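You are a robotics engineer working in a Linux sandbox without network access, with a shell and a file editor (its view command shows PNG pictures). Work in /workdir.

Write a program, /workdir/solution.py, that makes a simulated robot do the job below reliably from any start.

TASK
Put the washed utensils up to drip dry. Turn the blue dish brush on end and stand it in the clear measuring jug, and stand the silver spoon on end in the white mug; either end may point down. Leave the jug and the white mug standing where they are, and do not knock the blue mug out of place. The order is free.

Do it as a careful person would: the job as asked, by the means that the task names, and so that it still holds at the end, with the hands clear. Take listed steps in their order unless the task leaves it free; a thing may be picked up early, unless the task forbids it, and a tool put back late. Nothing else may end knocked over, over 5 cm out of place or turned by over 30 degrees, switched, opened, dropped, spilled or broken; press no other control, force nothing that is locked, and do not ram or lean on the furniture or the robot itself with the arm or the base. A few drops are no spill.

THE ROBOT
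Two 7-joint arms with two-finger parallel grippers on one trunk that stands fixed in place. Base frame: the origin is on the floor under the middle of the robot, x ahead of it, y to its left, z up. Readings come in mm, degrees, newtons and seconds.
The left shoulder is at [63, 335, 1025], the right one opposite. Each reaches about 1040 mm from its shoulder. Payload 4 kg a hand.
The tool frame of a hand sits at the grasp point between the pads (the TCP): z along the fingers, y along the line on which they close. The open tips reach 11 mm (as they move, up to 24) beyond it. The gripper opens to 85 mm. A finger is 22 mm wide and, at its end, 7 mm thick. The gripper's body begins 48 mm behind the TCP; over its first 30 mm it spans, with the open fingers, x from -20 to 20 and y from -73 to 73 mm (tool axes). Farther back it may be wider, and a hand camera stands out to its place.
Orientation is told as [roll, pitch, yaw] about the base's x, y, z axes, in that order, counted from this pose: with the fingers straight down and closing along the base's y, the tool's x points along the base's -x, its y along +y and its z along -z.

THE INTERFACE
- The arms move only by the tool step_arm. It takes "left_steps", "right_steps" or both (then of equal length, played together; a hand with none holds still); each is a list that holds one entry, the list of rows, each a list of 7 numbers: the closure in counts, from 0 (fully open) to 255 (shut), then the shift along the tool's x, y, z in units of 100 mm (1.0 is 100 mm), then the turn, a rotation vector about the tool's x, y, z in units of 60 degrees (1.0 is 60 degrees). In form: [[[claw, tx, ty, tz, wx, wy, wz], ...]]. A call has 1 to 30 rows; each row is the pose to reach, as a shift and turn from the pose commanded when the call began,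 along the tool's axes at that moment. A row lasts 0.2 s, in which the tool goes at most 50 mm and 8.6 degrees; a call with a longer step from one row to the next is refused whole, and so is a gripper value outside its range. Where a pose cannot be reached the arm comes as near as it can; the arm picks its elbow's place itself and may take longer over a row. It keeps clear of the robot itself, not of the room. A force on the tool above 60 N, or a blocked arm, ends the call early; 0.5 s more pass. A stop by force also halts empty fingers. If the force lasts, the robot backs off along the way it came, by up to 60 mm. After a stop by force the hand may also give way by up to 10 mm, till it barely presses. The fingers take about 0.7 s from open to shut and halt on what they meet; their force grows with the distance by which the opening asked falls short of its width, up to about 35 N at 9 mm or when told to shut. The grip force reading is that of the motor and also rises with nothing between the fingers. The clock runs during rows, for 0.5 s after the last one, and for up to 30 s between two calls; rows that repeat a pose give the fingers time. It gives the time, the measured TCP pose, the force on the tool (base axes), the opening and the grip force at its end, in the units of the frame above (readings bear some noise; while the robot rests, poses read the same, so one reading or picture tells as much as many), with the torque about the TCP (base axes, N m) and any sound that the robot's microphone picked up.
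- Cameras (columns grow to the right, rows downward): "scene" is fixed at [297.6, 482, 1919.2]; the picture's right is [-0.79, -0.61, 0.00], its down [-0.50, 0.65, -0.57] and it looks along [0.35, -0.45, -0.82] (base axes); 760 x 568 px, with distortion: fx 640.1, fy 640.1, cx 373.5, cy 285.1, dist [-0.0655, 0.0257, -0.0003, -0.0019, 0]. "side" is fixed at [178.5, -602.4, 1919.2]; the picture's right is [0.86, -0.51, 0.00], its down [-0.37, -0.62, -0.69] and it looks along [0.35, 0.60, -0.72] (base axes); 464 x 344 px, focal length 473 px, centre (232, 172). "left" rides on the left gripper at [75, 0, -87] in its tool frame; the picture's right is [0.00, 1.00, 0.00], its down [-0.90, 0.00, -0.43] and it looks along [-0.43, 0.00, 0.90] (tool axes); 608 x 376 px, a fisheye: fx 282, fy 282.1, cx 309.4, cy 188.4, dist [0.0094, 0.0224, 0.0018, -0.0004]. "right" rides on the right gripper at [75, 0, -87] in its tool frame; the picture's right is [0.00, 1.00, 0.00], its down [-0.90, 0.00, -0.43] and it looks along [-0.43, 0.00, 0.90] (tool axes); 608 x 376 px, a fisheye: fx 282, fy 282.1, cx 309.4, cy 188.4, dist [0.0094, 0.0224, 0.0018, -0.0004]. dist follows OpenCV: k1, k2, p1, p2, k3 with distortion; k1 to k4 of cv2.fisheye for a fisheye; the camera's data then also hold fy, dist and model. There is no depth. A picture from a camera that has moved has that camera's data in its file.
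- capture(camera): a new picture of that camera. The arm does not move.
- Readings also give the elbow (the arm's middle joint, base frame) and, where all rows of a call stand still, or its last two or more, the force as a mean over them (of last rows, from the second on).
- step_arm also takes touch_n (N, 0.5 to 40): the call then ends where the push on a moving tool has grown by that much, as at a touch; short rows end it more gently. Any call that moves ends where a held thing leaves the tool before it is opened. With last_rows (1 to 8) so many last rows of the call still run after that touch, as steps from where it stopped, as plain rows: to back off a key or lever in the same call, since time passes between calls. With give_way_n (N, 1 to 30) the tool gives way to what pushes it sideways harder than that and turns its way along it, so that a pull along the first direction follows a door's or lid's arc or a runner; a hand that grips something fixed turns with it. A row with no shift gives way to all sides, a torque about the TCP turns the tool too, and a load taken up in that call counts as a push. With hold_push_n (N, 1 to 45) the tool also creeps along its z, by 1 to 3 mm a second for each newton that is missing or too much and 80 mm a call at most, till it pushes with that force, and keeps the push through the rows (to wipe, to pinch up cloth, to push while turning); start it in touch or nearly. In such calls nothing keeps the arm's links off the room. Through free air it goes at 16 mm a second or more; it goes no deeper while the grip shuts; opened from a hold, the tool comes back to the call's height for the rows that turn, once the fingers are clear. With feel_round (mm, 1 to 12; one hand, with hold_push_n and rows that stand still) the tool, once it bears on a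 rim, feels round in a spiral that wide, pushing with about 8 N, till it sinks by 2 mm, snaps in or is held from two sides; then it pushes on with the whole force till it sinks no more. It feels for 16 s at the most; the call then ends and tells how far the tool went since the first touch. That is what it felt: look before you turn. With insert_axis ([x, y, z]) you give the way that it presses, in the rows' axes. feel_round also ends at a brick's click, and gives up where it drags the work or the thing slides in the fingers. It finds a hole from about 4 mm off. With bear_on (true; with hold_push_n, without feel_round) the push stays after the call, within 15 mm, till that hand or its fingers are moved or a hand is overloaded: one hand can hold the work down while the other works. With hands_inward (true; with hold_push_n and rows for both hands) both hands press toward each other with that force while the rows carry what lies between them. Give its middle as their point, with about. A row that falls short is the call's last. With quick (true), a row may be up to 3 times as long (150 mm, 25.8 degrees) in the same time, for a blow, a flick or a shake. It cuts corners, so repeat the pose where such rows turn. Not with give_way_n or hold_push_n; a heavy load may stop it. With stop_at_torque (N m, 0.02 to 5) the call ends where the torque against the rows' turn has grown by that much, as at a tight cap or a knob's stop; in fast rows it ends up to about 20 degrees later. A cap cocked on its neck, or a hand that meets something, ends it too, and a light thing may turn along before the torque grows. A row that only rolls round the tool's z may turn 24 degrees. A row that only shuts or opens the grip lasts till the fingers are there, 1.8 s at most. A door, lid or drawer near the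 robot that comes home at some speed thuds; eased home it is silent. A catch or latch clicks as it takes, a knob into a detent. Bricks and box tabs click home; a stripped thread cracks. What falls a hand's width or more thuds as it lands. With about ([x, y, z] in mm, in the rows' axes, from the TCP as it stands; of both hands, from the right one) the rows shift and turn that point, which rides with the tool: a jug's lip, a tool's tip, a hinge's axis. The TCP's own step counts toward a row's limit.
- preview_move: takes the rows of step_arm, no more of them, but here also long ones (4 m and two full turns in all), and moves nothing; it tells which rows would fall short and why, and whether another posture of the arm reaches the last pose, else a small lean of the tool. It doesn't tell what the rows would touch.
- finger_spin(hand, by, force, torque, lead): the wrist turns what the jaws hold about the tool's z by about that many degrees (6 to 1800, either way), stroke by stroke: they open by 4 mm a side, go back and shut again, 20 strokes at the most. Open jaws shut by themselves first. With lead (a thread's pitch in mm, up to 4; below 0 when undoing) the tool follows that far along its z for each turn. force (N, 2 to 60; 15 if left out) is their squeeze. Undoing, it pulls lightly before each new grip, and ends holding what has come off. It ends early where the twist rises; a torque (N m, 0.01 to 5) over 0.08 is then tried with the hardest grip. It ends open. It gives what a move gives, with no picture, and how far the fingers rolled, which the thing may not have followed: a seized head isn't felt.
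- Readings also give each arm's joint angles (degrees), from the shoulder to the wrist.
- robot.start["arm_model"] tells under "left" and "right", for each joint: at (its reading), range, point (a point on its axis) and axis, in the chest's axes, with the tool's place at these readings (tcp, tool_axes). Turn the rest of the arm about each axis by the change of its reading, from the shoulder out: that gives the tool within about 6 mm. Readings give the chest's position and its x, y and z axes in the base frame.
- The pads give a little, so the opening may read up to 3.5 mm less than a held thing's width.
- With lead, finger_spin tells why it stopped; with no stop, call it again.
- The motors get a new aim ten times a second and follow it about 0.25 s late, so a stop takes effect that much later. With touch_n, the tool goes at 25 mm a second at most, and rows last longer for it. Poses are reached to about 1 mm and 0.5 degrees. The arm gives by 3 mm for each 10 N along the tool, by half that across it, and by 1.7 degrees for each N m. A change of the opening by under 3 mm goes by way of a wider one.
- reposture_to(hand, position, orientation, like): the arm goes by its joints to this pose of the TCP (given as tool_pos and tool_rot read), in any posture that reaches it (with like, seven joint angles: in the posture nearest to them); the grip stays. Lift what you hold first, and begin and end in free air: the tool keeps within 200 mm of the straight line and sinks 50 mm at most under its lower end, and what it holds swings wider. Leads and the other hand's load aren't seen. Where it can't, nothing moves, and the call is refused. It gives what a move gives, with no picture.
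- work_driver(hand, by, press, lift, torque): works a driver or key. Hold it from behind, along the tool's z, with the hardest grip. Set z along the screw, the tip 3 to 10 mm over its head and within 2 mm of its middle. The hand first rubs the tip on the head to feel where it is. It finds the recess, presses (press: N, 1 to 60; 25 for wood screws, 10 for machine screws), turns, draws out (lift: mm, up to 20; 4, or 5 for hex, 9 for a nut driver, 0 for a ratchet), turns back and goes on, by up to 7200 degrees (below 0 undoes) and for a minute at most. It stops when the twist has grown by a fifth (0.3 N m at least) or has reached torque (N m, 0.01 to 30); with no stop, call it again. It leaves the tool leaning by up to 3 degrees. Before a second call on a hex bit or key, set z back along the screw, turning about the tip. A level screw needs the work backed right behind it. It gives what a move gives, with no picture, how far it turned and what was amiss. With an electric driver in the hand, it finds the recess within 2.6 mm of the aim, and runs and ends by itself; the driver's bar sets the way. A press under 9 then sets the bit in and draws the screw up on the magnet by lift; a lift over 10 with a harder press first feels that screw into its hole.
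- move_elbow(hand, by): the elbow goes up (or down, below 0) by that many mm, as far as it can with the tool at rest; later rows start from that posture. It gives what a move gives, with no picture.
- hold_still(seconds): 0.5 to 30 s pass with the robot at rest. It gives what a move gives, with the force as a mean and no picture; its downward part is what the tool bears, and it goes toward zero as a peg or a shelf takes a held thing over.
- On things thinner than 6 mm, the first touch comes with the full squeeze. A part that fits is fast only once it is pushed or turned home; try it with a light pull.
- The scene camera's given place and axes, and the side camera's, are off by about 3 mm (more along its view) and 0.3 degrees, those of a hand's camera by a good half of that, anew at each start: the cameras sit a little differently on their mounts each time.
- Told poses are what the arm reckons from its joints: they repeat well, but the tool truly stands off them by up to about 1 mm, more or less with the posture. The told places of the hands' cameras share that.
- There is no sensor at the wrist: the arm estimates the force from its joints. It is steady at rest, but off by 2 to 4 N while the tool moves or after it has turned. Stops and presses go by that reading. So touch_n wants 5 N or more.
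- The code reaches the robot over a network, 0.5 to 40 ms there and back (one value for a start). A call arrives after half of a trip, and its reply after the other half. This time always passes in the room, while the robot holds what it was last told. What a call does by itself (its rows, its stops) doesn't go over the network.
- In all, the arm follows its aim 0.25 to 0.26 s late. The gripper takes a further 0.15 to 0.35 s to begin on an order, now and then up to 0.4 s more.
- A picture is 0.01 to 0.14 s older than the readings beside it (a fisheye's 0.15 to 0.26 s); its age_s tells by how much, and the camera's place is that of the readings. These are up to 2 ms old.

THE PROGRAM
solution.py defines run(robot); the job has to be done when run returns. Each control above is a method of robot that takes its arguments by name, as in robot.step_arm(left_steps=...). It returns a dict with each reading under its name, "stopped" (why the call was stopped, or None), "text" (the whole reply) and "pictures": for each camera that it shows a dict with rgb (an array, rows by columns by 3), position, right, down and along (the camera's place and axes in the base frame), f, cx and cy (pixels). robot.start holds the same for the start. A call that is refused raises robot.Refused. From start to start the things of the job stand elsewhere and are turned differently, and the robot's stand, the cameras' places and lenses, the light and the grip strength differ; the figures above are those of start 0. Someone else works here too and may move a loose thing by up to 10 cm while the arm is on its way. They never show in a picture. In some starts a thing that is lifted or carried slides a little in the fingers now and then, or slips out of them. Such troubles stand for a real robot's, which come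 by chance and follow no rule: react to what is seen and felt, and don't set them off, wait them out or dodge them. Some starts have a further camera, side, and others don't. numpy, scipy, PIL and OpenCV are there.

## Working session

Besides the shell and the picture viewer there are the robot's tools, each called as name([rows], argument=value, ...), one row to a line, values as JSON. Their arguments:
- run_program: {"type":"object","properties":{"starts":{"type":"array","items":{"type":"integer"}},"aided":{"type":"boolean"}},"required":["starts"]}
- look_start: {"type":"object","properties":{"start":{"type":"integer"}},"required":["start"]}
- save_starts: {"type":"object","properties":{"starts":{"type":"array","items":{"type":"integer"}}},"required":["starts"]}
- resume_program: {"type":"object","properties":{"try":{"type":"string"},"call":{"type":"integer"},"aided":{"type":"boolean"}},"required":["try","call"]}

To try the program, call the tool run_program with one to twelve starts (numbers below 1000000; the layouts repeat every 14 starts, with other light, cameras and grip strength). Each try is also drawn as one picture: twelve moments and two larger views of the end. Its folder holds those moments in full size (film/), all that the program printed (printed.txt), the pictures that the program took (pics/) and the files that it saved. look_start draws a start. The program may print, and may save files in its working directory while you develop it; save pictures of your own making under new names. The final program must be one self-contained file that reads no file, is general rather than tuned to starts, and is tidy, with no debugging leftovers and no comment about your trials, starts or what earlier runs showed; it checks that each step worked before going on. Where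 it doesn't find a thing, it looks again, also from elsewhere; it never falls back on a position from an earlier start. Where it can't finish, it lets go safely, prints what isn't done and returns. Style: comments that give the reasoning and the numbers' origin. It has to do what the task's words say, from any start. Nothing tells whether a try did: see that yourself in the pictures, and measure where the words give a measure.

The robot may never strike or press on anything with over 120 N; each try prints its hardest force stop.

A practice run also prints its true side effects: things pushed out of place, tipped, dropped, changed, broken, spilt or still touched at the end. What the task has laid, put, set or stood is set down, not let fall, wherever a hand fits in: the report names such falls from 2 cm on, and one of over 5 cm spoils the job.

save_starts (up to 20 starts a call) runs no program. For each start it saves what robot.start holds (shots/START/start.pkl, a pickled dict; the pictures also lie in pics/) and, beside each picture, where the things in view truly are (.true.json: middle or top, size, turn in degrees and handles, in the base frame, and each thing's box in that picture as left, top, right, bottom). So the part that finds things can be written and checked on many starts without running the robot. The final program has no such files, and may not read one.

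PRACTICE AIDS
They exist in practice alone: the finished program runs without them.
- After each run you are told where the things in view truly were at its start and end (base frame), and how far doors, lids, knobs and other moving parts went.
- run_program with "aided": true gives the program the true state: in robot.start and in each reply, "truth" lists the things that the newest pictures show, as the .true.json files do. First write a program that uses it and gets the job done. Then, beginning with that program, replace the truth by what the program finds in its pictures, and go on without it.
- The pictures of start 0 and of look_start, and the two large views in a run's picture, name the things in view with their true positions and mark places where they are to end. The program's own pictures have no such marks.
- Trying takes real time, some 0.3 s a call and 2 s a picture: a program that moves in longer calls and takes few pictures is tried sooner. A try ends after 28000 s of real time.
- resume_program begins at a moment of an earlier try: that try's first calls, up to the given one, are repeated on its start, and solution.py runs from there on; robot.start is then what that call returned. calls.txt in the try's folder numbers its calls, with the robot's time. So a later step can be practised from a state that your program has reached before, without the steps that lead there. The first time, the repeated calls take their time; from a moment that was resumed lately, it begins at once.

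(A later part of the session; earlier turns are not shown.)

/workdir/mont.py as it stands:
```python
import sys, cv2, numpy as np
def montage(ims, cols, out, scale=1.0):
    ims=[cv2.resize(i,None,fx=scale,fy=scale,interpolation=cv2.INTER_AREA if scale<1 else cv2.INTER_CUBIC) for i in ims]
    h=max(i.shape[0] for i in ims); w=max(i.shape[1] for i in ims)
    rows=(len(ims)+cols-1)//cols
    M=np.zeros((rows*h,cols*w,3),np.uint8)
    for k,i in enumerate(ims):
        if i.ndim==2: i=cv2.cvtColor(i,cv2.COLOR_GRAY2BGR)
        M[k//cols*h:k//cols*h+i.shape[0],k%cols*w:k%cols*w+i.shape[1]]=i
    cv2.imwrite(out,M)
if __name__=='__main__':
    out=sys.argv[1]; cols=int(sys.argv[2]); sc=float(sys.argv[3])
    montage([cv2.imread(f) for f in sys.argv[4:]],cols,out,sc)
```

```bash
cd /workdir && cat src/30_room.py src/40_plan.py
```

```text
# ---------------------------------------------------------------- room and free moves

UNSEEN_HEIGHT = 255.0   # a kettle's; kept free over the counter until it has been surveyed


class Room:
    """What the arms must keep clear of: the counter, upright cylinders on it, a fence, each other."""

    def __init__(self, link):
        self.link = link
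        self.top = USUAL_TOP
        self.counter = None
        self.vessels = {}                   # vessel: x, y and the direction of its handle
        self.posts = {}                     # thing: rows of x, y, radius, height over the counter
        self.standing = set()               # utensils that go with their vessel, should it be moved
        self.fence = np.zeros((0, 3))       # outward normal and offset of each side

    def set_counter(self, counter):
        """The fence goes round the robot, the vessels and the wide part of the counter: wall and tap stay outside."""
        self.counter = counter
        parts, _ = ndimage.label(rounded(counter.likely > 0, 60))
        wide = counter.plane[parts == np.bincount(parts.ravel(), parts.ravel() > 0).argmax()]
        discs = [arm.shoulder + 350 * RING for arm in self.link.arms]
        discs += [self.rim(vessel) + (vessel.rim_radius + 20) * RING for vessel in self.vessels]
        self.fence = ConvexHull(np.concatenate([wide, *discs])[:, :2]).equations

    def set_vessel(self, vessel, place):
        self.vessels[vessel] = place
        self.posts[vessel] = [(*(place + out * heading(place[2]))[:2], *size) for out, *size in vessel.posts]
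        for utensil in self.standing:
            self.set_standing(utensil)

    def set_lying(self, utensil, pose):
        self.standing.discard(utensil)
        centres = utensil.centres(*utensil.lying_frames(pose, 0.0))
        self.posts[utensil] = [(x, y, radius + 6, z + radius) for (x, y, z), radius in zip(centres, utensil.balls[:, 2])]

    def set_standing(self, utensil):
        """It may come to lean any way, its upper end up to 0.43 of its length off the vessel's axis."""
        self.standing.add(utensil)
        length = np.ptp(utensil.spine[:, 0])
        self.posts[utensil] = [(*self.vessels[utensil.vessel][:2], 0.43 * length, length)]

    def rim(self, vessel):
        return at_height(self.vessels[vessel], self.top + vessel.height)

    def fence_gaps(self, points):
        return -(points[..., :2] @ self.fence[:, :2].T + self.fence[:, 2]).max(-1, initial=-500.0)

    def gaps(self, centres, radii, skip=()):
        """Each ball's distance from the posts and the fence."""
        gap = self.fence_gaps(centres)
        for thing, posts in self.posts.items():
            for x, y, radius, height in posts if thing not in skip else ():
                out = np.hypot(centres[..., 0] - x, centres[..., 1] - y) - radius
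                over = centres[..., 2] - self.top - height
                gap = np.minimum(gap, np.where((out > 0) & (over > 0), np.hypot(out, over), np.maximum(out, over)))
        return gap - radii

    def arm_gap(self, arm, q, skip=(), tips_down=False, alone=False):
        """The least clearance of an arm in each posture; with tips_down the fingertips may reach the counter."""
        centres = arm.balls(q)
        over = centres[..., 2] - self.top - BALL_RADII
        over[..., :len(HAND_BALLS)] -= 0 if self.counter else UNSEEN_HEIGHT
        if tips_down:
            over[..., :TIP_BALLS] = np.inf
        gap = np.minimum(self.gaps(centres, BALL_RADII, skip), over).min(-1)
        if alone:
            return gap
        # The controller keeps a berth of its own between the arms: 50 mm more stays out of it.
        other = self.link.other(arm)
        for centre, radius in zip(other.balls(other.joints), BALL_RADII):
            gap = np.minimum(gap, (norm(centres - centre) - BALL_RADII).min(-1) - radius - 50)
        return gap


ROUTE_GAP = 22.0        # covers the corners that the lagging arm cuts and the error of what was seen
WORK_GAP = 6.0          # the same for slow, straight moves
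REACH_MISS = 3.0
SHARES = np.linspace(0, 1, 49)      # where a route is checked: about every 20 mm or 4 degrees


@dataclass
class Route:
    places: np.ndarray
    rots: np.ndarray
    end: np.ndarray         # the posture that the arm really arrives in
    cost: float


def drop_risk(room, middles):
    """About 1 where a load that slipped would fall off the counter or onto a vessel.

    It may bounce aside, and the farther the higher it falls from.
    """
    height = np.maximum(0, middles[..., 2] - room.top)
    leeway = room.counter.inland(middles, surely=True)
    for vessel, place in room.vessels.items():
        leeway = np.minimum(leeway, norm(middles[..., :2] - place[:2]) - vessel.rim_radius + 30)
    return np.exp(-np.maximum(0, leeway) / (10 + height / 2)) + np.maximum(0, -leeway) / 50 + (height / 500) ** 2


def joint_paths(arm, start, goal):
    """Tool paths (steps first) between two postures, straight in the joints or by way of other postures."""
    ends = np.array([start, goal])
    places, rots = arm.forward(ends)[:2]
    # Lifting is tried with the tool drawn toward the shoulder too, since the arm reaches less far up there.
    lifts = np.array([height * UP + inward * unit((arm.shoulder - places) * [1, 1, 0])
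                      for height, inward in ((0, 0), (60, 0), (120, 30), (200, 80))])
    raised = np.tile(ends, (len(lifts), 1, 1))
    for _ in range(12):
        raised = arm.step(raised, places + lifts, rots)[0]
    ways = [(u, v) for u in raised[:, 0] for v in raised[:3, 1]]
    for k, swerve in enumerate(np.random.default_rng(0).normal(0, 0.25, (24, 7))):
        u, v = raised[k % 3 + 1, 0], raised[k % 2, 1]
        middle = np.clip((u + v) / 2 + swerve - [0, 0.15, 0, 0, 0, 0, 0], arm.low + 0.1, arm.high - 0.1)
        ways += [(u, middle), (middle, v)]
    corners = np.array([(start, u, v, goal) for u, v in ways])
    lengths = np.cumsum(norm(np.diff(corners, axis=1, prepend=corners[:, :1])) + 1e-6, 1)
    paths = np.array([[np.interp(SHARES * length[-1], length, joint) for joint in way.T]
                      for way, length in zip(corners, lengths)])
    return arm.forward(paths.transpose(2, 0, 1))[:2]


def low_paths(room, arm, start, goal, load):
    """Tool paths that take a load low to some place mid-counter, do most of the turn there, and rise only then."""
    def ramp(begin, end):
        return np.interp(SHARES, [begin, end], [0, 1])[:, None, None]

    places, rots = arm.forward(start + (0.4 * ramp(0, 1) + 0.6 * ramp(0.25, 0.75)) * (goal - start))[:2]
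    balls = np.vstack([load, HAND_BALLS])
    centres = balls[:, :3] @ transposed(rots)
    # The point that is led lies under the load's middle, level with the lowest part of load and hand.
    led = centres[..., :len(load), :].mean(-2)
    led[..., 2] = (centres[..., 2] - balls[:, 3]).min(-1)
    first, last = (places + led)[[0, -1], 0]
    stops = at_height(room.counter.places(50, 60), first[2])
    paths = first + ramp(0, 0.25) * (stops - first) + ramp(0.75, 1) * (last - stops) * [1, 1, 0]
    paths = np.concatenate([paths + ramp(*span) * (last - first) * UP for span in ((0.3, 0.75), (0.65, 0.85))], 1)
    return paths - led, np.broadcast_to(rots, paths.shape + (3,))


def plan_route(room, arm, start, goal, load=None, skip=()):
    """The cheapest clear Route between two postures, or None.

    load holds the balls (x, y, z, radius in the tool frame) of what the hand carries.
    """
    places, rots = joint_paths(arm, start, goal)
    if load is not None:
        places, rots = (np.concatenate(pair, 1) for pair in zip((places, rots), low_paths(room, arm, start, goal, load)))
    postures, miss = arm.track(start, places, rots)
    gaps = room.arm_gap(arm, postures, skip)
    cost = 0.5 * norm(np.diff(postures, axis=0)).sum(0) + arm.strain(postures).max(0) + arm.strain(postures[-1])
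    if load is not None:
        centres = places[:, :, None] + load[:, :3] @ transposed(rots)
        over = centres[..., 2] - room.top - load[:, 3]
        gaps = np.minimum(gaps, np.minimum(room.gaps(centres, load[:, 3], skip), over).min(-1))
        cost += 0.4 * (rows_needed(places, rots) * drop_risk(room, centres[1:].mean(-2))).sum(0)
    # A tight place at either end may be left or entered, as long as the way there is no tighter.
    needed = np.minimum(gaps[0] + norm(places - places[0]) / 8,
                        np.maximum(gaps[-1], WORK_GAP) + norm(places - places[-1]) / 8)
    cost += np.maximum(0, 50 - gaps).mean(0) / 10
    cost[(miss > REACH_MISS) | (gaps < np.minimum(ROUTE_GAP, needed - 2)).any(0)] = np.inf
    best = np.argmin(cost)
    return Route(places[1:, best], rots[1:, best], postures[-1, best], cost[best]) if np.isfinite(cost[best]) else None


def camera_poses(eyes, target, upward):
    """Tool poses from which the hand's camera looks at a point, the picture's top toward upward."""
    along = unit(target - eyes)
    right = unit(np.cross(along, upward))
    rots = np.stack([right, np.cross(along, right), along], -1) @ CAMERA_AXES
    rots = Rotation.from_matrix(rots).as_matrix()
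    return eyes - rots @ CAMERA_PLACE, rots


def plan_view(room, arm, target, distance, turned, tilted, alone):
    """Postures from which an arm's camera sees a point well, the best first, each with its cost.

    The best eye is on the shoulder's side of the point, swung round by turned, and off the vertical by tilted.
    """
    outward = bearing(target - arm.shoulder)
    swing, tilt, stretch, roll = grid(np.radians(np.arange(-90, 91, 30)), np.radians([12, 25, 38, 52, 65]),
                                      (1, 1.25, 1.6, 2.1), np.radians([-30, 0, 30])).T
    rays = heading(outward + swing) * np.sin(tilt)[:, None] - np.cos(tilt)[:, None] * UP
    eyes = target - rays * distance * stretch[:, None]
    q, miss = arm.solve(*camera_poses(eyes, target, heading(outward + swing / 2 + roll) + 0.5 * UP))
    gap = room.arm_gap(arm, q, alone=alone)
    # The more level the look, the more it matters from which side it comes.
    cost = (4 * (stretch - 1) + 6 * tilted * np.abs(tilt - tilted) + 2.3 * tilted * np.abs(swing - turned)
            + 0.4 * np.abs(roll) + 3 * arm.strain(q) + np.maximum(0, 60 - gap) / 20)
    cost[(miss > 1) | (gap < ROUTE_GAP + 5)] = np.inf
    return [(cost[i], arm, q[i]) for i in np.argsort(cost)[:6] if np.isfinite(cost[i])]


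# ---------------------------------------------------------------- planning a pick and a stand

GRIP_OPENING = 44.0     # 10 mm to spare on each side of the brush's handle
TIP_GAP = 0.8           # between the shut fingertips and the counter
POISE = 55.0            # the hand waits this far over its grip for a last look
LIFT = 35.0             # and lifts by this much before it sets off
HOVER = 28.0            # the lower end waits this far over the rim
SLANTS = np.radians([-12, -6, 0, 6, 12])    # going down at 12 degrees, a handle still passes the rim by 15 mm


@dataclass
class Hold:
    """How a utensil lies in the tool frame. The arrays have a leading axis, for many candidates."""
    origin: np.ndarray
    axes: np.ndarray
    grip: np.ndarray        # x of the grip on the utensil

    def pick(self, index):
        return Hold(self.origin[index], self.axes[index], self.grip[index])

    def load(self, utensil):
        """The first candidate's balls, as plan_route takes them."""
        return np.column_stack([utensil.centres(self.origin[0], self.axes[0]), utensil.balls[:, 2]])

    def foot(self, utensil):
        """The centre and radius of the ball at the lower end, and the direction to it from the grip."""
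        x, z, radius = utensil.balls[-1]
        centre = np.array([x, 0, z])
        return self.origin + rotate(self.axes, centre), radius, rotate(self.axes, unit(centre - utensil.point(self.grip)))


@dataclass
class Way:
    """A way to take a utensil."""
    cost: float
    arm: Arm
    grip: np.ndarray        # a row of grip_table
    poised: np.ndarray      # the posture over it
    spot: np.ndarray = None     # a pose to lay it in, if it can't be stood from where it lies


def grip_table(utensil, grips, tilts, skews=(0,)):
    """Rows of x on the utensil, the fingers' tilt toward its head, side, skew and cost.

    side is 1 with the hand's camera toward the head, else -1. Fingers that close askew swing the utensil into line.
    """
    return np.array([(x, np.radians(tilt), side, np.radians(skew),
                      cost + 0.3 * rank + utensil.blind_cost * (side < 0) + abs(skew) / 5)
                     for x, cost in grips for rank, tilt in enumerate(tilts) for side in (1, -1) for skew in skews])


def grip_costs(arm, grips, failed):
    """A place at which this arm's hold has failed costs 1 more each time, so that others get their turn."""
    return grips[:, -1] + [failed.count((arm, x)) for x in grips[:, 0]]


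def squared(grip):
    """The same grip once the utensil has swung into line."""
    return grip * [1, 1, 1, 0, 1]


def swung(lying, x, angles):
    """Lying poses turned about the place x on the utensil."""
    poses = lying + np.outer(angles, [0, 0, 1, 0])
    poses[:, :2] += x[:, None] * (heading(lying[..., 2]) - heading(poses[:, 2]))[:, :2]
    return poses


def fingertip_drop(tilt, reach=TIP_REACH):
    """How far the fingers' lowest corner lies under the TCP."""
    return reach * np.cos(tilt) + FINGER_HALF_WIDTH * np.abs(np.sin(tilt))


def grip_poses(utensil, lying, top, grips):
    """Tool poses that take a lying utensil across its handle, and the holds they give."""
    grip, tilt, side, skew, _ = np.broadcast_to(grips, (max(lying.size // 4, grips.size // 5), 5)).T
    origins, axes = utensil.lying_frames(swung(lying, grip, skew), top)
    forward = heading(bearing(rotate(axes, utensil.tangent(grip))))
    cos, sin = np.cos(tilt)[:, None], np.sin(tilt)[:, None]
    z, x = sin * forward - cos * UP, side[:, None] * (cos * forward + sin * UP)
    rots = np.stack([x, np.cross(z, x), z], -1)
    points = origins + rotate(axes, utensil.point(grip))
    # The fingertips end just over the counter, unless the handle would then lie behind the TCP.
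    places = points - z * np.maximum(top + TIP_GAP + fingertip_drop(tilt) - points[:, 2], 0)[:, None] / cos
    return places, rots, Hold(rotate(transposed(rots), origins - places), transposed(rots) @ axes, grip)


def reach_costs(room, arm, utensil, lying, grips, start=None):
    """For lying poses and grips: the postures poised over them, those after the lift, and the costs."""
    places, rots, _ = grip_poses(utensil, lying, room.top, grips)
    start = arm.solve(places + POISE * UP, rots)[0] if start is None else start
    way = places + np.array([POISE, LIFT, 15, -4, LIFT])[:, None, None] * UP
    postures, miss = arm.track(start, way, np.stack([rots] * len(way)))
    gaps = room.arm_gap(arm, postures, skip=(utensil,), tips_down=True, alone=True).min(0)
    return postures[0], postures[-1], work_cost(arm, postures, miss, gaps)


def work_cost(arm, postures, miss, gaps):
    """Infinite where it can't be done. Joints near their ends and narrow gaps leave nothing for corrections."""
    cost = 3 * arm.strain(postures).max(0) + np.maximum(0, 30 - gaps) / 8
    return np.where((miss < REACH_MISS) & (gaps > WORK_GAP), cost, np.inf)


def hover_poses(room, utensil, hold, azimuth, slant):
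    """Tool poses with the lower end over the vessel's middle and the fingers pointing along azimuth.

    slant is the angle by which the utensil leans away from the hand.
    """
    foot, radius, down = hold.foot(utensil)
    ahead = unit(UP - down * down[:, 2:])           # the tool's z, square to the utensil
    away = heading(azimuth)
    hinge = np.cross(UP, away)
    upright = (np.stack([away, -hinge, np.broadcast_to(-UP, away.shape)], -1)
               @ np.stack([ahead, np.cross(down, ahead), down], -2))
    rots = turn(hinge * slant[:, None]) @ upright
    return room.rim(utensil.vessel) + (HOVER + radius) * UP - rotate(rots, foot), rots


def slant_of(utensil, hold, rots):
    down = rotate(rots, hold.foot(utensil)[2])
    return -np.arcsin((down * heading(bearing(rots[..., 2]))).sum(-1))


def lean_path(utensil, hold, places, rots):
    """Tip a standing utensil away from the hand, its lower end staying where it is."""
    foot = hold.foot(utensil)[0]
    angles = utensil.lean - np.maximum(0, slant_of(utensil, hold, rots))
    leaned = turn(unit(np.cross(UP, rots[..., 2])) * angles[:, None] * np.linspace(0, 1, 4)[1:, None, None]) @ rots
    return places + rotate(rots, foot) - rotate(leaned, foot), leaned


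def back_off_path(place, rot):
    """Draw the open fingers off the utensil, then rise."""
    return np.stack([place - 35 * rot[..., 2], place - 75 * rot[..., 2] + 40 * UP]), np.stack([rot, rot])


def stand_cost(room, arm, utensil, hold, q, alone=True):
    """What it costs to go down from hovering postures, lean and back off."""
    vessel = utensil.vessel
    places, rots = arm.forward(q)[:2]
    down = places - np.linspace(0, HOVER + vessel.height - vessel.floor, 6)[:, None, None] * UP, np.stack([rots] * 6)
    lean = lean_path(utensil, hold, down[0][-1], rots)
    back = back_off_path(lean[0][-1], lean[1][-1])
    postures, miss = arm.track(q, *(np.concatenate(parts) for parts in zip(down, lean, back)))
    gaps = room.arm_gap(arm, postures, (utensil,), alone=alone).min(0)
    return work_cost(arm, postures, miss, gaps) + 20 * np.abs(slant_of(utensil, hold, rots))


def hover_choices(room, arm, utensil, holds, slants):
    """For each hold: the hovering postures from all sides, and their costs."""
    azimuths = bearing(room.rim(utensil.vessel) - arm.shoulder) + np.radians(np.arange(-120, 121, 10))
    count = len(holds.grip)
    index, azimuth, slant = grid(np.arange(count), azimuths, slants).T
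    holds = holds.pick(index.astype(int))
    q, miss = arm.solve(*hover_poses(room, utensil, holds, azimuth, slant))
    cost = np.where(miss < 1, stand_cost(room, arm, utensil, holds, q), np.inf)
    return q.reshape(count, -1, 7), cost.reshape(count, -1)


def cheapest(costs, count):
    """The indices of the lowest finite costs."""
    order = np.argsort(costs)[:count]
    return order[np.isfinite(costs[order])]


def plan_carry(room, arm, utensil, hold, start, spot=None, grip=None):
    """A Route for a held utensil to a hover from which it can be stood, or to over a spot; else None."""
    load = hold.load(utensil)
    if spot is not None:
        grip = squared(grip)
        route = plan_route(room, arm, start, reach_costs(room, arm, utensil, spot, grip)[1][0], load, (utensil,))
        return route if route and np.isfinite(reach_costs(room, arm, utensil, spot, grip, route.end)[2][0]) else None
    (goals,), (costs,) = hover_choices(room, arm, utensil, hold, SLANTS)
    routes = []
    for i in cheapest(costs + 0.5 * norm(goals - start), 6):
        route = plan_route(room, arm, start, goals[i], load, (utensil,))
        if route:
            route.cost += stand_cost(room, arm, utensil, hold, route.end[None])[0]
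            routes += [route] if np.isfinite(route.cost) else []
        if len(routes) == 2:
            break
    return min(routes, key=lambda route: route.cost, default=None)


def lying_gaps(room, utensil, poses):
    """For each of its balls in lying poses: how far it is from other things, and how far inside the counter's edge."""
    centres = utensil.centres(*utensil.lying_frames(poses, room.top))
    return room.gaps(centres, utensil.balls[:, 2], (utensil,)), room.counter.inland(centres, surely=True)


def free_spots(room, utensil, roll):
    """Poses in which the utensil would lie wholly on the counter, with room round it."""
    places = room.counter.places(40, 50)
    index, yaw = grid(np.arange(len(places)), np.radians(np.arange(0, 360, 30))).T
    spots = np.column_stack([places[index.astype(int)], yaw, np.full(len(yaw), roll)])
    return spots[np.minimum(*lying_gaps(room, utensil, spots)).min(1) > 35]


def relay_grips(room, utensil, lying):
    """All grips by which it could be laid elsewhere; the farther from its balance, the likelier it droops."""
    # At a skew of 25 degrees, the brush's handle just fits between the fingers.
    grips = grip_table(utensil, [(x, ((x - utensil.balance) / 45) ** 2) for x in utensil.other_grips],
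                       (0, 15, -15, 30, -30, 45, -45), (0, 25, -25))
    x, tilt, _, skew, _ = grips.T
    short_of_head = x + FINGER_HALF_WIDTH + 1.6 * utensil.middle * np.maximum(0, np.tan(-tilt)) <= utensil.neck
    gaps = np.array([lying_gaps(room, utensil, swung(lying, x, share * skew))[0] for share in (0, 0.5, 1)])
    return grips[short_of_head & (gaps >= np.minimum(gaps[0], WORK_GAP)).all((0, 2))]


def plan_relays(room, utensil, lying, failed, standing):
    """Ways to lay the utensil where it can be taken better. standing: for each arm, grips and their costs."""
    spots = free_spots(room, utensil, lying[3])
    if not len(spots):
        return []
    onward = np.full(len(spots), np.inf)
    for arm, grips, costs in standing:
        for side in (1, -1):
            for i in cheapest(np.where(grips[:, 2] == side, costs, np.inf), 2):
                onward = np.minimum(onward, costs[i] + reach_costs(room, arm, utensil, spots, grips[i])[2])
    # A short way leaves it less time to slip, and mid-counter it is safest from being pushed off.
    onward += lying_apart(spots, lying) / 300 + np.maximum(0, 130 - room.counter.inland(spots, surely=True)) / 100
    best = cheapest(onward, 150)
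    grips, ways = relay_grips(room, utensil, lying), []
    for arm in room.link.arms if len(best) else ():
        poised, lifted, costs = reach_costs(room, arm, utensil, lying, grips)
        costs += grip_costs(arm, grips, failed)
        for i in cheapest(costs, 6):
            _, there, laying = reach_costs(room, arm, utensil, spots[best], squared(grips[i]))
            # A second pick is a second chance for things to go wrong: 3 more.
            totals = 3 + costs[i] + 0.3 * norm(there - lifted[i]) + laying + onward[best]
            ways += [Way(totals[k], arm, grips[i], poised[i], spots[best[k]]) for k in cheapest(totals, 2)]
    return ways


def plan_ways(room, utensil, lying, failed):
    """Ways to take a lying utensil, the best first. failed lists the arm and the x of each hold that failed."""
    grips = grip_table(utensil, utensil.grips, utensil.tilts)
    holds = grip_poses(utensil, lying, room.top, grips)[2]
    ways, standing = [], []
    for arm in room.link.arms:
        poised, lifted, costs = reach_costs(room, arm, utensil, lying, grips)
        # The slants are kept in reserve, for when it turns in the fingers.
        hovering, stand_costs = hover_choices(room, arm, utensil, holds, [0.0])
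        stand_costs += grip_costs(arm, grips, failed)[:, None]
        costs += (stand_costs + 0.5 * norm(hovering - lifted[:, None])).min(1)
        ways += [Way(costs[i], arm, grips[i], poised[i]) for i in cheapest(costs, 6)]
        standing.append((arm, grips, stand_costs.min(1)))
    # Laying it elsewhere first hardly ever costs under 7, so that is only worked out when needed.
    yield from sorted((way for way in ways if way.cost < 7), key=lambda way: way.cost)
    others = [way for way in ways if way.cost >= 7] + plan_relays(room, utensil, lying, failed, standing)
    yield from sorted(others, key=lambda way: way.cost)
```

```bash
cd /workdir && cat src/90_job.py; cat t11.sh; cat dev_tail.py
```

```text
# ---------------------------------------------------------------- looking round

SURVEY_RANGE = 470.0    # from here a hand's camera takes in the whole counter
CLOSE_RANGE = 290.0     # and from here a pixel is a millimetre
SWINGS = (0.0, 0.8, -0.8, 0.4, -0.4)    # the sides from which a place is looked at, one after another
STANDING_SCORE = 0.38   # an empty mug's own edges can add up to a quarter; a handle in it gives over a half


def go(stopped):
    if stopped:
        raise Setback(stopped)


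def enough(thing, further_looks):
    """The score that proves a thing; what shows from several sides needn't show as well."""
    return thing.least_score * (1 - 0.08 * further_looks)


class Lookout:
    """Moves the hands' cameras about and keeps the room up to date."""

    def __init__(self, link, room):
        self.link, self.room = link, room
        scene = link.latest["pictures"]["scene"]
        eye, along = np.array(scene["position"]), np.array(scene["along"])
        self.middle = eye + along * (room.top - eye[2]) / along[2]     # the scene camera is aimed at the work
        self.lying = {}     # utensil: the pose in which it was last seen

    def travel(self, arm, goal):
        route = plan_route(self.room, arm, arm.joints, goal)
        if route:
            go(arm.follow(route.places, route.rots))
        return route is not None

    def park(self, *arms):
        """High before its own shoulder, a hand is out of the way and still sees the counter."""
        for arm in arms:
            eye = arm.shoulder + [330, 50 * np.sign(arm.shoulder[1]), 400]
            places, rots = camera_poses(eye[None], eye + (self.middle - eye) * [0.45, 0.45, 1], [1, 0, 0.5])
            if norm(arm.pose[0] - places[0]) > 30:
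                self.travel(arm, arm.solve(places, rots)[0][0])

    def aim(self, target, distance, swing, only=None, tilt=0.35):
        """Bring a hand's camera to bear on a point: the better placed one, or only this one. Gives its arm, or None."""
        choices = [choice for arm in ([only] if only else self.link.arms)
                   for choice in plan_view(self.room, arm, target, distance, swing, tilt, alone=not only)]
        for _, arm, posture in sorted(choices, key=lambda choice: choice[0]):
            if not only:
                self.park(self.link.other(arm))
            if self.travel(arm, posture):
                return arm
        return None

    def views(self, *arms, fixed=True):
        # The arm lags by 0.25 s and a picture may be as old again.
        self.link.call("hold_still", seconds=0.5)
        cameras = [arm.name for arm in arms if arm] + (self.link.fixed_cameras if fixed else [])
        return [View(self.link, camera, self.link.robot.capture(camera=camera)["pictures"][camera]) for camera in cameras]

    def survey(self):
        """Measure the counter and find all that is on it, looking from more sides while something is missing."""
        room, arms = self.room, self.link.arms
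        self.park(*arms)
        views = self.views(*arms, fixed=False)
        counter, missing = map_counter(views, self.middle), ["counter"]
        for count, swings in enumerate(((-0.8, 0.8), (0.0,), (-1.4, 1.4))):
            for arm in arms:
                for swing in swings:
                    if self.aim(counter.middle if counter else self.middle, SURVEY_RANGE, swing, arm):
                        views += self.views(arm, fixed=False)
                self.park(arm)
            counter = map_counter(views, counter.middle if counter else self.middle)
            if counter is None:
                continue
            self.middle, room.top = counter.middle, counter.middle[2]
            # A vessel hides the counter round it, so it may stand well outside the part that was mapped.
            places = counter.places(7, -160)
            found = [vessel for vessel in VESSELS if self.sight_vessel(vessel, views, places, enough(vessel, count))]
            missing = [vessel.name for vessel in (JUG, WHITE_MUG, BLUE_MUG) if vessel not in found]
            if not missing:
                break
        else:
            raise Setback(f"the {' and the '.join(missing)} could not be found")
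        room.set_counter(counter)
        for utensil in (BRUSH, SPOON):
            if utensil not in room.standing:
                self.lying.pop(utensil, None)
                if self.sight_lying(utensil, views) > utensil.least_score:
                    room.set_counter(room.counter.under(np.array(room.posts[utensil])))
        # From here on the hands go between things, and must be no wider than their balls allow for.
        for arm in arms:
            arm.set_opening(GRIP_OPENING)

    def sight_vessel(self, vessel, views, places, least):
        """Seek a vessel at these places, and take it into the room if it scores this much."""
        for other, place in self.room.vessels.items():
            if other is not vessel:
                places = places[norm(places - place[:2]) > other.foot_radius + vessel.foot_radius - 15]
        axis, score = find_vessel(vessel, views, self.room.top, places)
        if score < least:
            return False
        angle, lead = find_handle(vessel, views, self.room.top, axis)
        known = self.room.vessels.get(vessel)
        if known is not None and (lead < 0.14 or norm(axis - known[:2]) < 15):
            angle = known[2]
        self.room.set_vessel(vessel, np.append(axis, angle))
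        return True

    def near(self, vessel, least=0.0, most=115.0):
        """Places round where a vessel was last seen; someone may have moved it by up to 100 mm."""
        steps = grid(*[np.arange(-most, most + 1, 5)] * 2)
        return self.room.vessels[vessel][:2] + steps[(norm(steps) >= least) & (norm(steps) <= most)]

    def vessels_moved(self, views):
        """Follow any vessel that shows clearly better elsewhere than where it was."""
        moved = False
        for vessel in (JUG, WHITE_MUG, BLUE_MUG):
            staying = find_vessel(vessel, views, self.room.top, self.near(vessel, most=10))[1]
            moved |= self.sight_vessel(vessel, views, self.near(vessel, least=15), max(vessel.least_score, staying + 0.15))
        return moved

    def locate_vessel(self, vessel):
        views = []
        for count, swing in enumerate(SWINGS):
            arm = self.aim(self.room.rim(vessel) - vessel.height / 2 * UP, CLOSE_RANGE, swing)
            views += self.views(arm, fixed=not arm)
            if self.sight_vessel(vessel, views, self.near(vessel), enough(vessel, count)):
                return
        raise Setback(f"the {vessel.name} is not to be seen")

    def telling(self, utensil, views):
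        """The views, or parts of them, that tell of a utensil.

        The fixed cameras may be off by more than a spoon's handle is wide, and the glaze of mugs and kettle has
        glints and edges much like a spoon's.
        """
        if utensil.look == "blue":
            return views
        solids = [solid for vessel, place in self.room.vessels.items() if vessel.look != "clear"
                  for solid in vessel_solids(vessel, self.room.top, place)]
        by_hand = [view for view in views if view.camera not in self.link.fixed_cameras]
        return [view.without(solids) for view in by_hand or views]

    def sight_lying(self, utensil, views, within=np.inf):
        """Take the best place for a lying utensil, within this distance of its last, into the room; gives its score."""
        views, expected = self.telling(utensil, views), self.lying.get(utensil)
        self.lying[utensil], score = find_lying(utensil, views, self.room, expected, within)
        self.room.set_lying(utensil, self.lying[utensil])
        return score

    def locate(self, utensil):
        """Look closely where a utensil last lay, then at each best hint in turn. Gives the score, or 0."""
        earlier = []
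        for count, swing in enumerate(SWINGS):
            target = at_height(self.lying[utensil], self.room.top)
            self.aim(target, CLOSE_RANGE, swing)
            views = self.views(*self.link.arms)
            self.vessels_moved(views)
            score = self.sight_lying(utensil, views + earlier)
            if score > enough(utensil, count) and norm(self.lying[utensil][:2] - target[:2]) < 130:
                return score
            earlier = [min(views, key=lambda view: norm(view.eye - target))] + earlier[:1]
        return 0.0

    def left_at(self, utensil, place):
        self.lying[utensil] = np.append(place[:2], self.lying[utensil][2:])

    def stands(self, utensil):
        """Whether it is seen standing in its vessel, from two sides or, if those don't show it, from up to four."""
        vessel, views = utensil.vessel, []
        for count, swing in enumerate(SWINGS[1:]):
            views += self.views(self.aim(self.room.rim(vessel), CLOSE_RANGE, swing), fixed=not views)
            if count:
                self.vessels_moved(views)
                score = standing_score(utensil, self.telling(utensil, views), self.room.top, self.room.vessels[vessel])
                if score > STANDING_SCORE:
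                    self.room.set_standing(utensil)
                    return True
        return False


# ---------------------------------------------------------------- handling

class Errand:
    """Taking a utensil once, to stand it or to lay it where it can be taken better."""

    def __init__(self, lookout, utensil, failed):
        self.lookout, self.link, self.room = lookout, lookout.link, lookout.room
        self.utensil, self.failed = utensil, failed
        self.way = self.arm = self.hold = None
        self.trail = []         # the tool's poses since it took hold

    def run(self):
        """Tells whether the utensil was stood, rather than laid."""
        try:
            self.approach()
            self.take()
            self.carry()
            if self.way.spot is None:
                self.stand()
            else:
                self.lay()
        except (Setback, self.link.robot.Refused):
            if self.way:
                self.failed.append((self.arm, self.way.grip[0]))
            if self.hold:
                self.let_go()
            raise
        return self.way.spot is None

    def approach(self):
        """Poise a hand over the utensil, by a way that has been worked out to its end."""
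        room, utensil, lying = self.room, self.utensil, self.lookout.lying[self.utensil]
        for way in islice(plan_ways(room, utensil, lying, self.failed), 30):
            self.lookout.park(self.link.other(way.arm))
            route = plan_route(room, way.arm, way.arm.joints, way.poised)
            if route is None:
                continue
            _, lifted, cost = reach_costs(room, way.arm, utensil, lying, way.grip, route.end)
            hold = grip_poses(utensil, lying, room.top, way.grip)[2]
            if np.isfinite(cost[0]) and plan_carry(room, way.arm, utensil, hold, lifted[0], way.spot, way.grip):
                self.way, self.arm = way, way.arm
                return go(way.arm.follow(route.places, route.rots))
        raise Setback(f"neither arm has a clear way to the {utensil.name}")

    def take(self):
        lookout, room, utensil, arm = self.lookout, self.room, self.utensil, self.arm
        views, expected = lookout.views(arm), lookout.lying[utensil]
        if lookout.vessels_moved(views):
            raise Setback("a vessel has been moved")
        score = lookout.sight_lying(utensil, views, within=120)
        if score < 0.7 * utensil.least_score or lying_apart(lookout.lying[utensil], expected) > 30:
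            raise Setback(f"the {utensil.name} is no longer where it was")
        if np.isinf(reach_costs(room, arm, utensil, lookout.lying[utensil], self.way.grip, arm.joints)[2][0]):
            raise Setback(f"seen from close by, the {utensil.name} can't be taken this way")
        places, rots, self.hold = grip_poses(utensil, lookout.lying[utensil], room.top, self.way.grip)
        go(arm.follow(places + POISE * UP, rots, 0.4))
        # Pictures give the counter's height to about 10 mm, the fingertips to 1. Half open they are 2 mm shorter.
        height, drop = places[0, 2] - room.top, fingertip_drop(self.way.grip[1], TIP_REACH - 2)
        top = arm.pose[0][2] - drop if arm.feel_down(POISE + height - drop + 20) else room.top
        if top > room.top + 12:
            raise Setback(f"a finger came down on something beside the {utensil.name}")
        go(arm.shift((top + height - arm.pose[0][2]) * UP))
        arm.set_opening(0)
        # The width tells whether it is the place on the handle that was meant, unless the utensil has rolled over.
        leeway = 3 if len(self.failed) < 2 and lookout.lying[utensil][3] == 0 else 11
        if not arm.holding or abs(arm.opening - utensil.width(self.way.grip[0], self.hold.axes[0, 1])) > leeway:
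            raise Setback(f"the fingers closed to {arm.opening:.0f} mm, which is not the {utensil.name}'s handle")
        if room.counter.inland(places[0], surely=True) > 20:
            room.top = top
        self.trail = [arm.pose]
        del room.posts[utensil]
        self.move([arm.pose[0] + LIFT * UP], [arm.pose[1]], 0.3)

    def move(self, places, rots, pace):
        self.trail += zip(places, rots)
        stopped = self.arm.follow(places, rots, pace)
        self.check_grip()
        go(stopped)

    def check_grip(self):
        if not self.arm.holding:
            raise Setback(f"the {self.utensil.name} slipped out of the fingers")

    def carry(self):
        self.lookout.park(self.link.other(self.arm))
        route = plan_carry(self.room, self.arm, self.utensil, self.hold, self.arm.joints, self.way.spot, self.way.grip)
        if route is None:
            raise Setback(f"there is no clear way on with the {self.utensil.name}")
        self.move(route.places, route.rots, 0.7)

    def lay(self):
        self.arm.feel_down(LIFT)
        self.lookout.lying[self.utensil] = self.way.spot
        self.trail = []
        self.let_go()

    def measure_hold(self, hands_first):
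        """See how the utensil really lies in the fingers."""
        lookout, utensil, arm, hold = self.lookout, self.utensil, self.arm, self.hold
        other, target = self.link.other(arm), self.room.rim(utensil.vessel) + 2 * HOVER * UP
        place, rot = arm.pose
        # It turns most easily about the line on which the fingers close. The hand's own camera can't tell that,
        # so the other one looks along this line.
        swing = np.arctan(np.tan(bearing(rot[:, 1]) - bearing(target - other.shoulder)))
        aimed = lookout.aim(target, CLOSE_RANGE, swing, only=other, tilt=1.0)
        views = lookout.views(arm, other)
        self.check_grip()
        lookout.vessels_moved(views)
        # The fixed cameras may be off by more than a spoon's handle is wide.
        for chosen in (views[:2], views) if aimed and hands_first else (views,):
            origin, axes, score = find_held(utensil, chosen, place + rot @ hold.origin[0], rot @ hold.axes[0],
                                            hold.grip[0], arm.opening * rot[:, 1])
            if score > utensil.least_score:
                self.hold = Hold((origin - place)[None] @ rot, rot.T @ axes[None], hold.grip)
                return

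    def line_up(self):
        """Bring the lower end over the vessel's middle; tells whether the move was too small to need a further look."""
        room, utensil, arm, hold = self.room, self.utensil, self.arm, self.hold
        place, rot = arm.pose
        places, rots = hover_poses(room, utensil, hold, np.full(len(SLANTS), bearing(rot[:, 2])), SLANTS)
        (postures,), miss = arm.track(arm.joints, places[None], rots[None])
        costs = stand_cost(room, arm, utensil, hold, postures) + norm(places - place) / 30
        costs[(norm(places - place) > 50) | (miss > REACH_MISS)] = np.inf
        best = cheapest(costs, 1)
        if not len(best):
            self.carry()
            return False
        if np.isinf(stand_cost(room, arm, utensil, hold, postures[best], alone=False)[0]):
            self.lookout.park(self.link.other(arm))
        self.move(places[best], rots[best], 0.3)
        return True

    def lower(self):
        """Go down into the vessel; tells whether the utensil came to rest on its bottom. If not, it rises again."""
        arm, vessel = self.arm, self.utensil.vessel
        hovering, depth = arm.pose[0], HOVER + vessel.height - vessel.floor
        # The lower end's place is known to 5 mm or so, and it may still slide by 15.
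        touched = arm.feel_down(depth + 20)
        self.check_grip()
        if touched and hovering[2] - arm.pose[0][2] > depth - 25:
            if not self.lookout.vessels_moved(self.lookout.views(self.link.other(arm))):
                return True
        go(arm.shift(hovering - arm.pose[0], 0.3))
        return False

    def stand(self):
        utensil, arm = self.utensil, self.arm
        # Each other go weighs the cameras differently, so that a misreading isn't simply repeated.
        for hands_first in (True, False, True, False):
            self.measure_hold(hands_first)
            if self.line_up() and self.lower():
                break
        else:
            raise Setback(f"the {utensil.name} would not go into the {utensil.vessel.name}")
        self.lookout.park(self.link.other(arm))
        # Leant nearly against the rim, it has no way left to fall when the fingers open.
        place, rot = arm.pose
        places, rots = lean_path(utensil, self.hold, place[None] + 2 * UP, rot[None])
        self.trail = []
        arm.follow(places[:, 0], rots[:, 0], 0.4)
        arm.set_opening(GRIP_OPENING)
        self.room.set_standing(utensil)
        self.lookout.left_at(utensil, place)
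        go(arm.follow(*back_off_path(*arm.pose), 0.4))

    def let_go(self):
        """Take what is still held back the way it came and set it down; then open and rise."""
        lookout, arm = self.lookout, self.arm
        if self.trail and arm.holding:
            lookout.park(self.link.other(arm))
            places, rots = (np.array(part) for part in zip(*self.trail))
            back = slice(max(1, norm(places - arm.pose[0]).argmin()), 0, -1)
            arm.follow(places[back], rots[back], 0.6)
            arm.feel_down(arm.pose[0][2] - places[0, 2])
        if self.trail:
            lookout.left_at(self.utensil, arm.pose[0])
        self.room.posts.pop(self.utensil, None)
        arm.set_opening(GRIP_OPENING)
        arm.shift(POISE * UP)


# ---------------------------------------------------------------- the job

MOST_GOES = 20


def put_up(lookout, utensil, failed):
    """One go at a utensil; tells whether it then stands in its vessel."""
    lookout.locate_vessel(utensil.vessel)
    # One that left the hand over its vessel may be in it already.
    left_over_it = norm(lookout.lying[utensil][:2] - lookout.room.rim(utensil.vessel)[:2]) < 80
    if left_over_it and lookout.stands(utensil):
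        return True
    if lookout.locate(utensil) and not Errand(lookout, utensil, failed).run():
        return False
    if lookout.stands(utensil):
        return True
    raise Setback(f"the {utensil.name} is seen neither on the counter nor in the {utensil.vessel.name}")


def run(robot):
    link = Link(robot)
    lookout = Lookout(link, Room(link))
    setbacks, failed, standing, surveyed = {BRUSH: 0, SPOON: 0}, {BRUSH: [], SPOON: []}, [], False
    for _ in range(MOST_GOES):
        waiting = [utensil for utensil in setbacks if utensil not in standing]
        if not waiting:
            break
        # The brush goes first: the jug is reached over the mugs, where a standing spoon would be in the way.
        # But one utensil may lie in the other's way, so after three setbacks the other gets a turn.
        utensil = min(waiting, key=lambda utensil: setbacks[utensil] // 3)
        try:
            if not surveyed:
                lookout.survey()
                surveyed = True
            if put_up(lookout, utensil, failed[utensil]):
                # Work on this one might have upset the other.
                standing = [other for other in standing if lookout.stands(other)] + [utensil]
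        except (Setback, robot.Refused) as setback:
            print(f"Setback: {setback}")
            setbacks[utensil] += 1
            # So many setbacks may come of something misread, so then all is sought afresh.
            surveyed = surveyed and setbacks[utensil] % 3 > 0
    try:
        lookout.park(*link.arms)
    except (Setback, robot.Refused) as setback:
        print(f"The arms could not be parked: {setback}")
    for utensil in setbacks:
        where = f"standing in the {utensil.vessel.name}"
        print(f"Done: the {utensil.name} is {where}." if utensil in standing else f"Not done: the {utensil.name} is not seen {where}.")
export OMP_NUM_THREADS=1; (python3 t11.py v/a1.png 024_start73 024_start72 024_start71 022_start59 024_start70 > v/o1 2>&1 & python3 t11.py v/a2.png 021_start50 024_start79 023_start63 023_start66 022_start58 > v/o2 2>&1; wait); cat v/o1 v/o2; python3 mont.py v/a.png 1 1 v/a1.png v/a2.png


# ======== development logging only
import pickle, sys
_L=[]; _T={}; _say=[]
def say(*a): print('  ',*a)
def _truth(r,room):
    for t in r.get('truth',[]):
        n=t['name']
        if n=='mug':
            ms=[x for x in r['truth'] if x['name']=='mug']
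            if 'white mug' not in _T:
                sp=[x for x in r['truth'] if x['name']=='spoon']
                if len(ms)==2 and sp: ms.sort(key=lambda m:norm(np.array(m['centre'])-sp[0]['centre'])); _T['white mug'],_T['blue mug']=ms
                continue
            n=min(('white mug','blue mug'),key=lambda m:norm(np.array(_T[m]['centre'])-t['centre']))
        _T[n]=t
def _axis(v):
    t=_T.get(v.name); return None if t is None else (np.array(t['centre'])-{JUG:15,KETTLE:28}.get(v,19)*heading(np.radians(t['yaw'])))[:2]
def _wrap(owner,name,after):
    f=getattr(owner,name) if owner else globals()[name]
    def g(*a,**k):
        r=f(*a,**k); after(r,*a,**k); return r
    setattr(owner,name,g) if owner else globals().__setitem__(name,g)
def _views(self,*arms,fixed=True):
    self.link.call("hold_still", seconds=0.5); pics={}
    for c in [arm.name for arm in arms if arm] + (self.link.fixed_cameras if fixed else []):
        r=self.link.robot.capture(camera=c); _truth(r,self.room); pics[c]=r['pictures'][c]
    _L.append(dict(tag=sys._getframe(1).f_code.co_name,pics=pics,truth=dict(_T),latest={k:v for k,v in self.link.latest.items() if k not in('pictures','truth')},
        vessels={v.name:p for v,p in self.room.vessels.items()},top=self.room.top,lying={u.name:p for u,p in self.lying.items()}))
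    return [View(self.link,c,p) for c,p in pics.items()]
Lookout.views=_views
def _err(u,o,R):
    t=_T.get(u.name); return '' if t is None else 'e%.0f'%norm(o+R[:,2]*t['size'][2]/2-t['centre'])
def _n(): return '#%d'%(len(_L)-1)
def _sv(ok,self,v,views,places,least):
    to_beat=sys._getframe(2).f_code.co_name=='vessels_moved'
    a=_axis(v)
    if ok and to_beat: say(_n(),'MOVED',v.name,self.room.vessels[v].round())
    if ok and a is not None and norm(a-self.room.vessels[v][:2])>(6 if v is not KETTLE else 20): say(_n(),'vessel err',v.name,(self.room.vessels[v][:2]-a).round())
    if not ok and not to_beat: say(_n(),'no',v.name)
_wrap(Lookout,'sight_vessel',_sv)
def _note(s): _say.append(s)
def _flush():
    if _say: say(' '.join(_say)); _say.clear()
_wrap(None,'find_lying',lambda r,u,V,*a:_note('%s%s %.2f%s'%(_n(),u.name[0],r[1],_err(u,*u.lying_frames(r[0],910.))+('r%.0f'%np.degrees(r[0][3]) if r[0][3] else ''))))
def _tip(u,o,A):
    t=_T.get(u.name)
    if t is None: return ''
    c,h=np.array(t['centre']),np.array(t['handles'][0]); hx=np.array([-26.3,0,8] if u is SPOON else [-65,0,12.5]); k=(70/26.3 if u is SPOON else 100/65)
    c2,h2=o+A[:,2]*t['size'][2]/2,o+A@hx
    return 'tip%.0f'%norm(((c2+(c2-h2)*k)-(c+(c-h)*k))[:2])
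def _fh(r,u,V,o,R,*a):
    _note('%sheld%d %.2f%s d%.0f/%.0f'%(_n(),len(V),r[2],_tip(u,r[0],r[1]),norm(r[0]-o),np.degrees(norm(turn_vector(R.T@r[1])))))
_wrap(None,'find_held',_fh)
_wrap(None,'standing_score',lambda r,u,*a:_note('%sst%s %.2f'%(_n(),u.name[0],r)))
_wrap(Errand,'approach',lambda r,s:_note('WAY %.1f%s x%d t%.0f s%d%s'%(s.way.cost,s.arm.name[0],s.way.grip[0],np.degrees(s.way.grip[1]),s.way.grip[2],'' if s.way.spot is None else ' RELAY k%.0f'%np.degrees(s.way.grip[3]))))
_wrap(Errand,'take',lambda r,s:_note('top%.1f w%.1f'%(s.room.top,s.arm.opening)))
_fd=Arm.feel_down
def _feel(self,d):
    z=self.pose[0][2]; r=_fd(self,d); _note('%s%.0f'%('touch' if r else 'free',z-self.pose[0][2]-d)); return r
Arm.feel_down=_feel
_wrap(Arm,'follow',lambda r,*a,**k:r and 'touch_n' not in k and _note('STOP '+r[:60]))
_wrap(Lookout,'travel',lambda r,s,arm,g:r or _note('noroute'+arm.name[0]))
_wrap(Lookout,'aim',lambda r,*a,**k:r or _note('noaim'))
_wrap(Lookout,'survey',lambda r,s:_note('top%.0f'%s.room.top))
_pu=put_up
def put_up(lo,*a,**k):
    try: return _pu(lo,*a,**k)
    finally: _note('t%.0f'%lo.link.latest['time']); _flush()
_run=run
def run(robot):
    _truth(robot.start,None)
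    try: _run(robot)
    finally: _flush(); pickle.dump(_L,open('data.pkl','wb'))
_wrap(Errand,'line_up',lambda r,s:_note('sl%.0f'%np.degrees(slant_of(s.utensil,s.hold,s.arm.pose[1][None]))[0] if r else 'recarry'))

_lg=Errand.let_go
def _let_go(s):
    if s.trail and not s.arm.holding:
        p,R=s.arm.pose; c=p+s.hold.load(s.utensil)[:,:3]@R.T; _lg(s); s.lookout.views(s.arm); t=_T.get(s.utensil.name)
        _note('SLIP h%.0f/%.0f in%.0f%s'%(c[:,2].min()-910,c[:,2].max()-910,s.room.counter.inland(c.mean(0),True),' went%.0f'%norm(c.mean(0)[:2]-t['centre'][:2]) if t else ''))
    else: _lg(s)
Errand.let_go=_let_go
```

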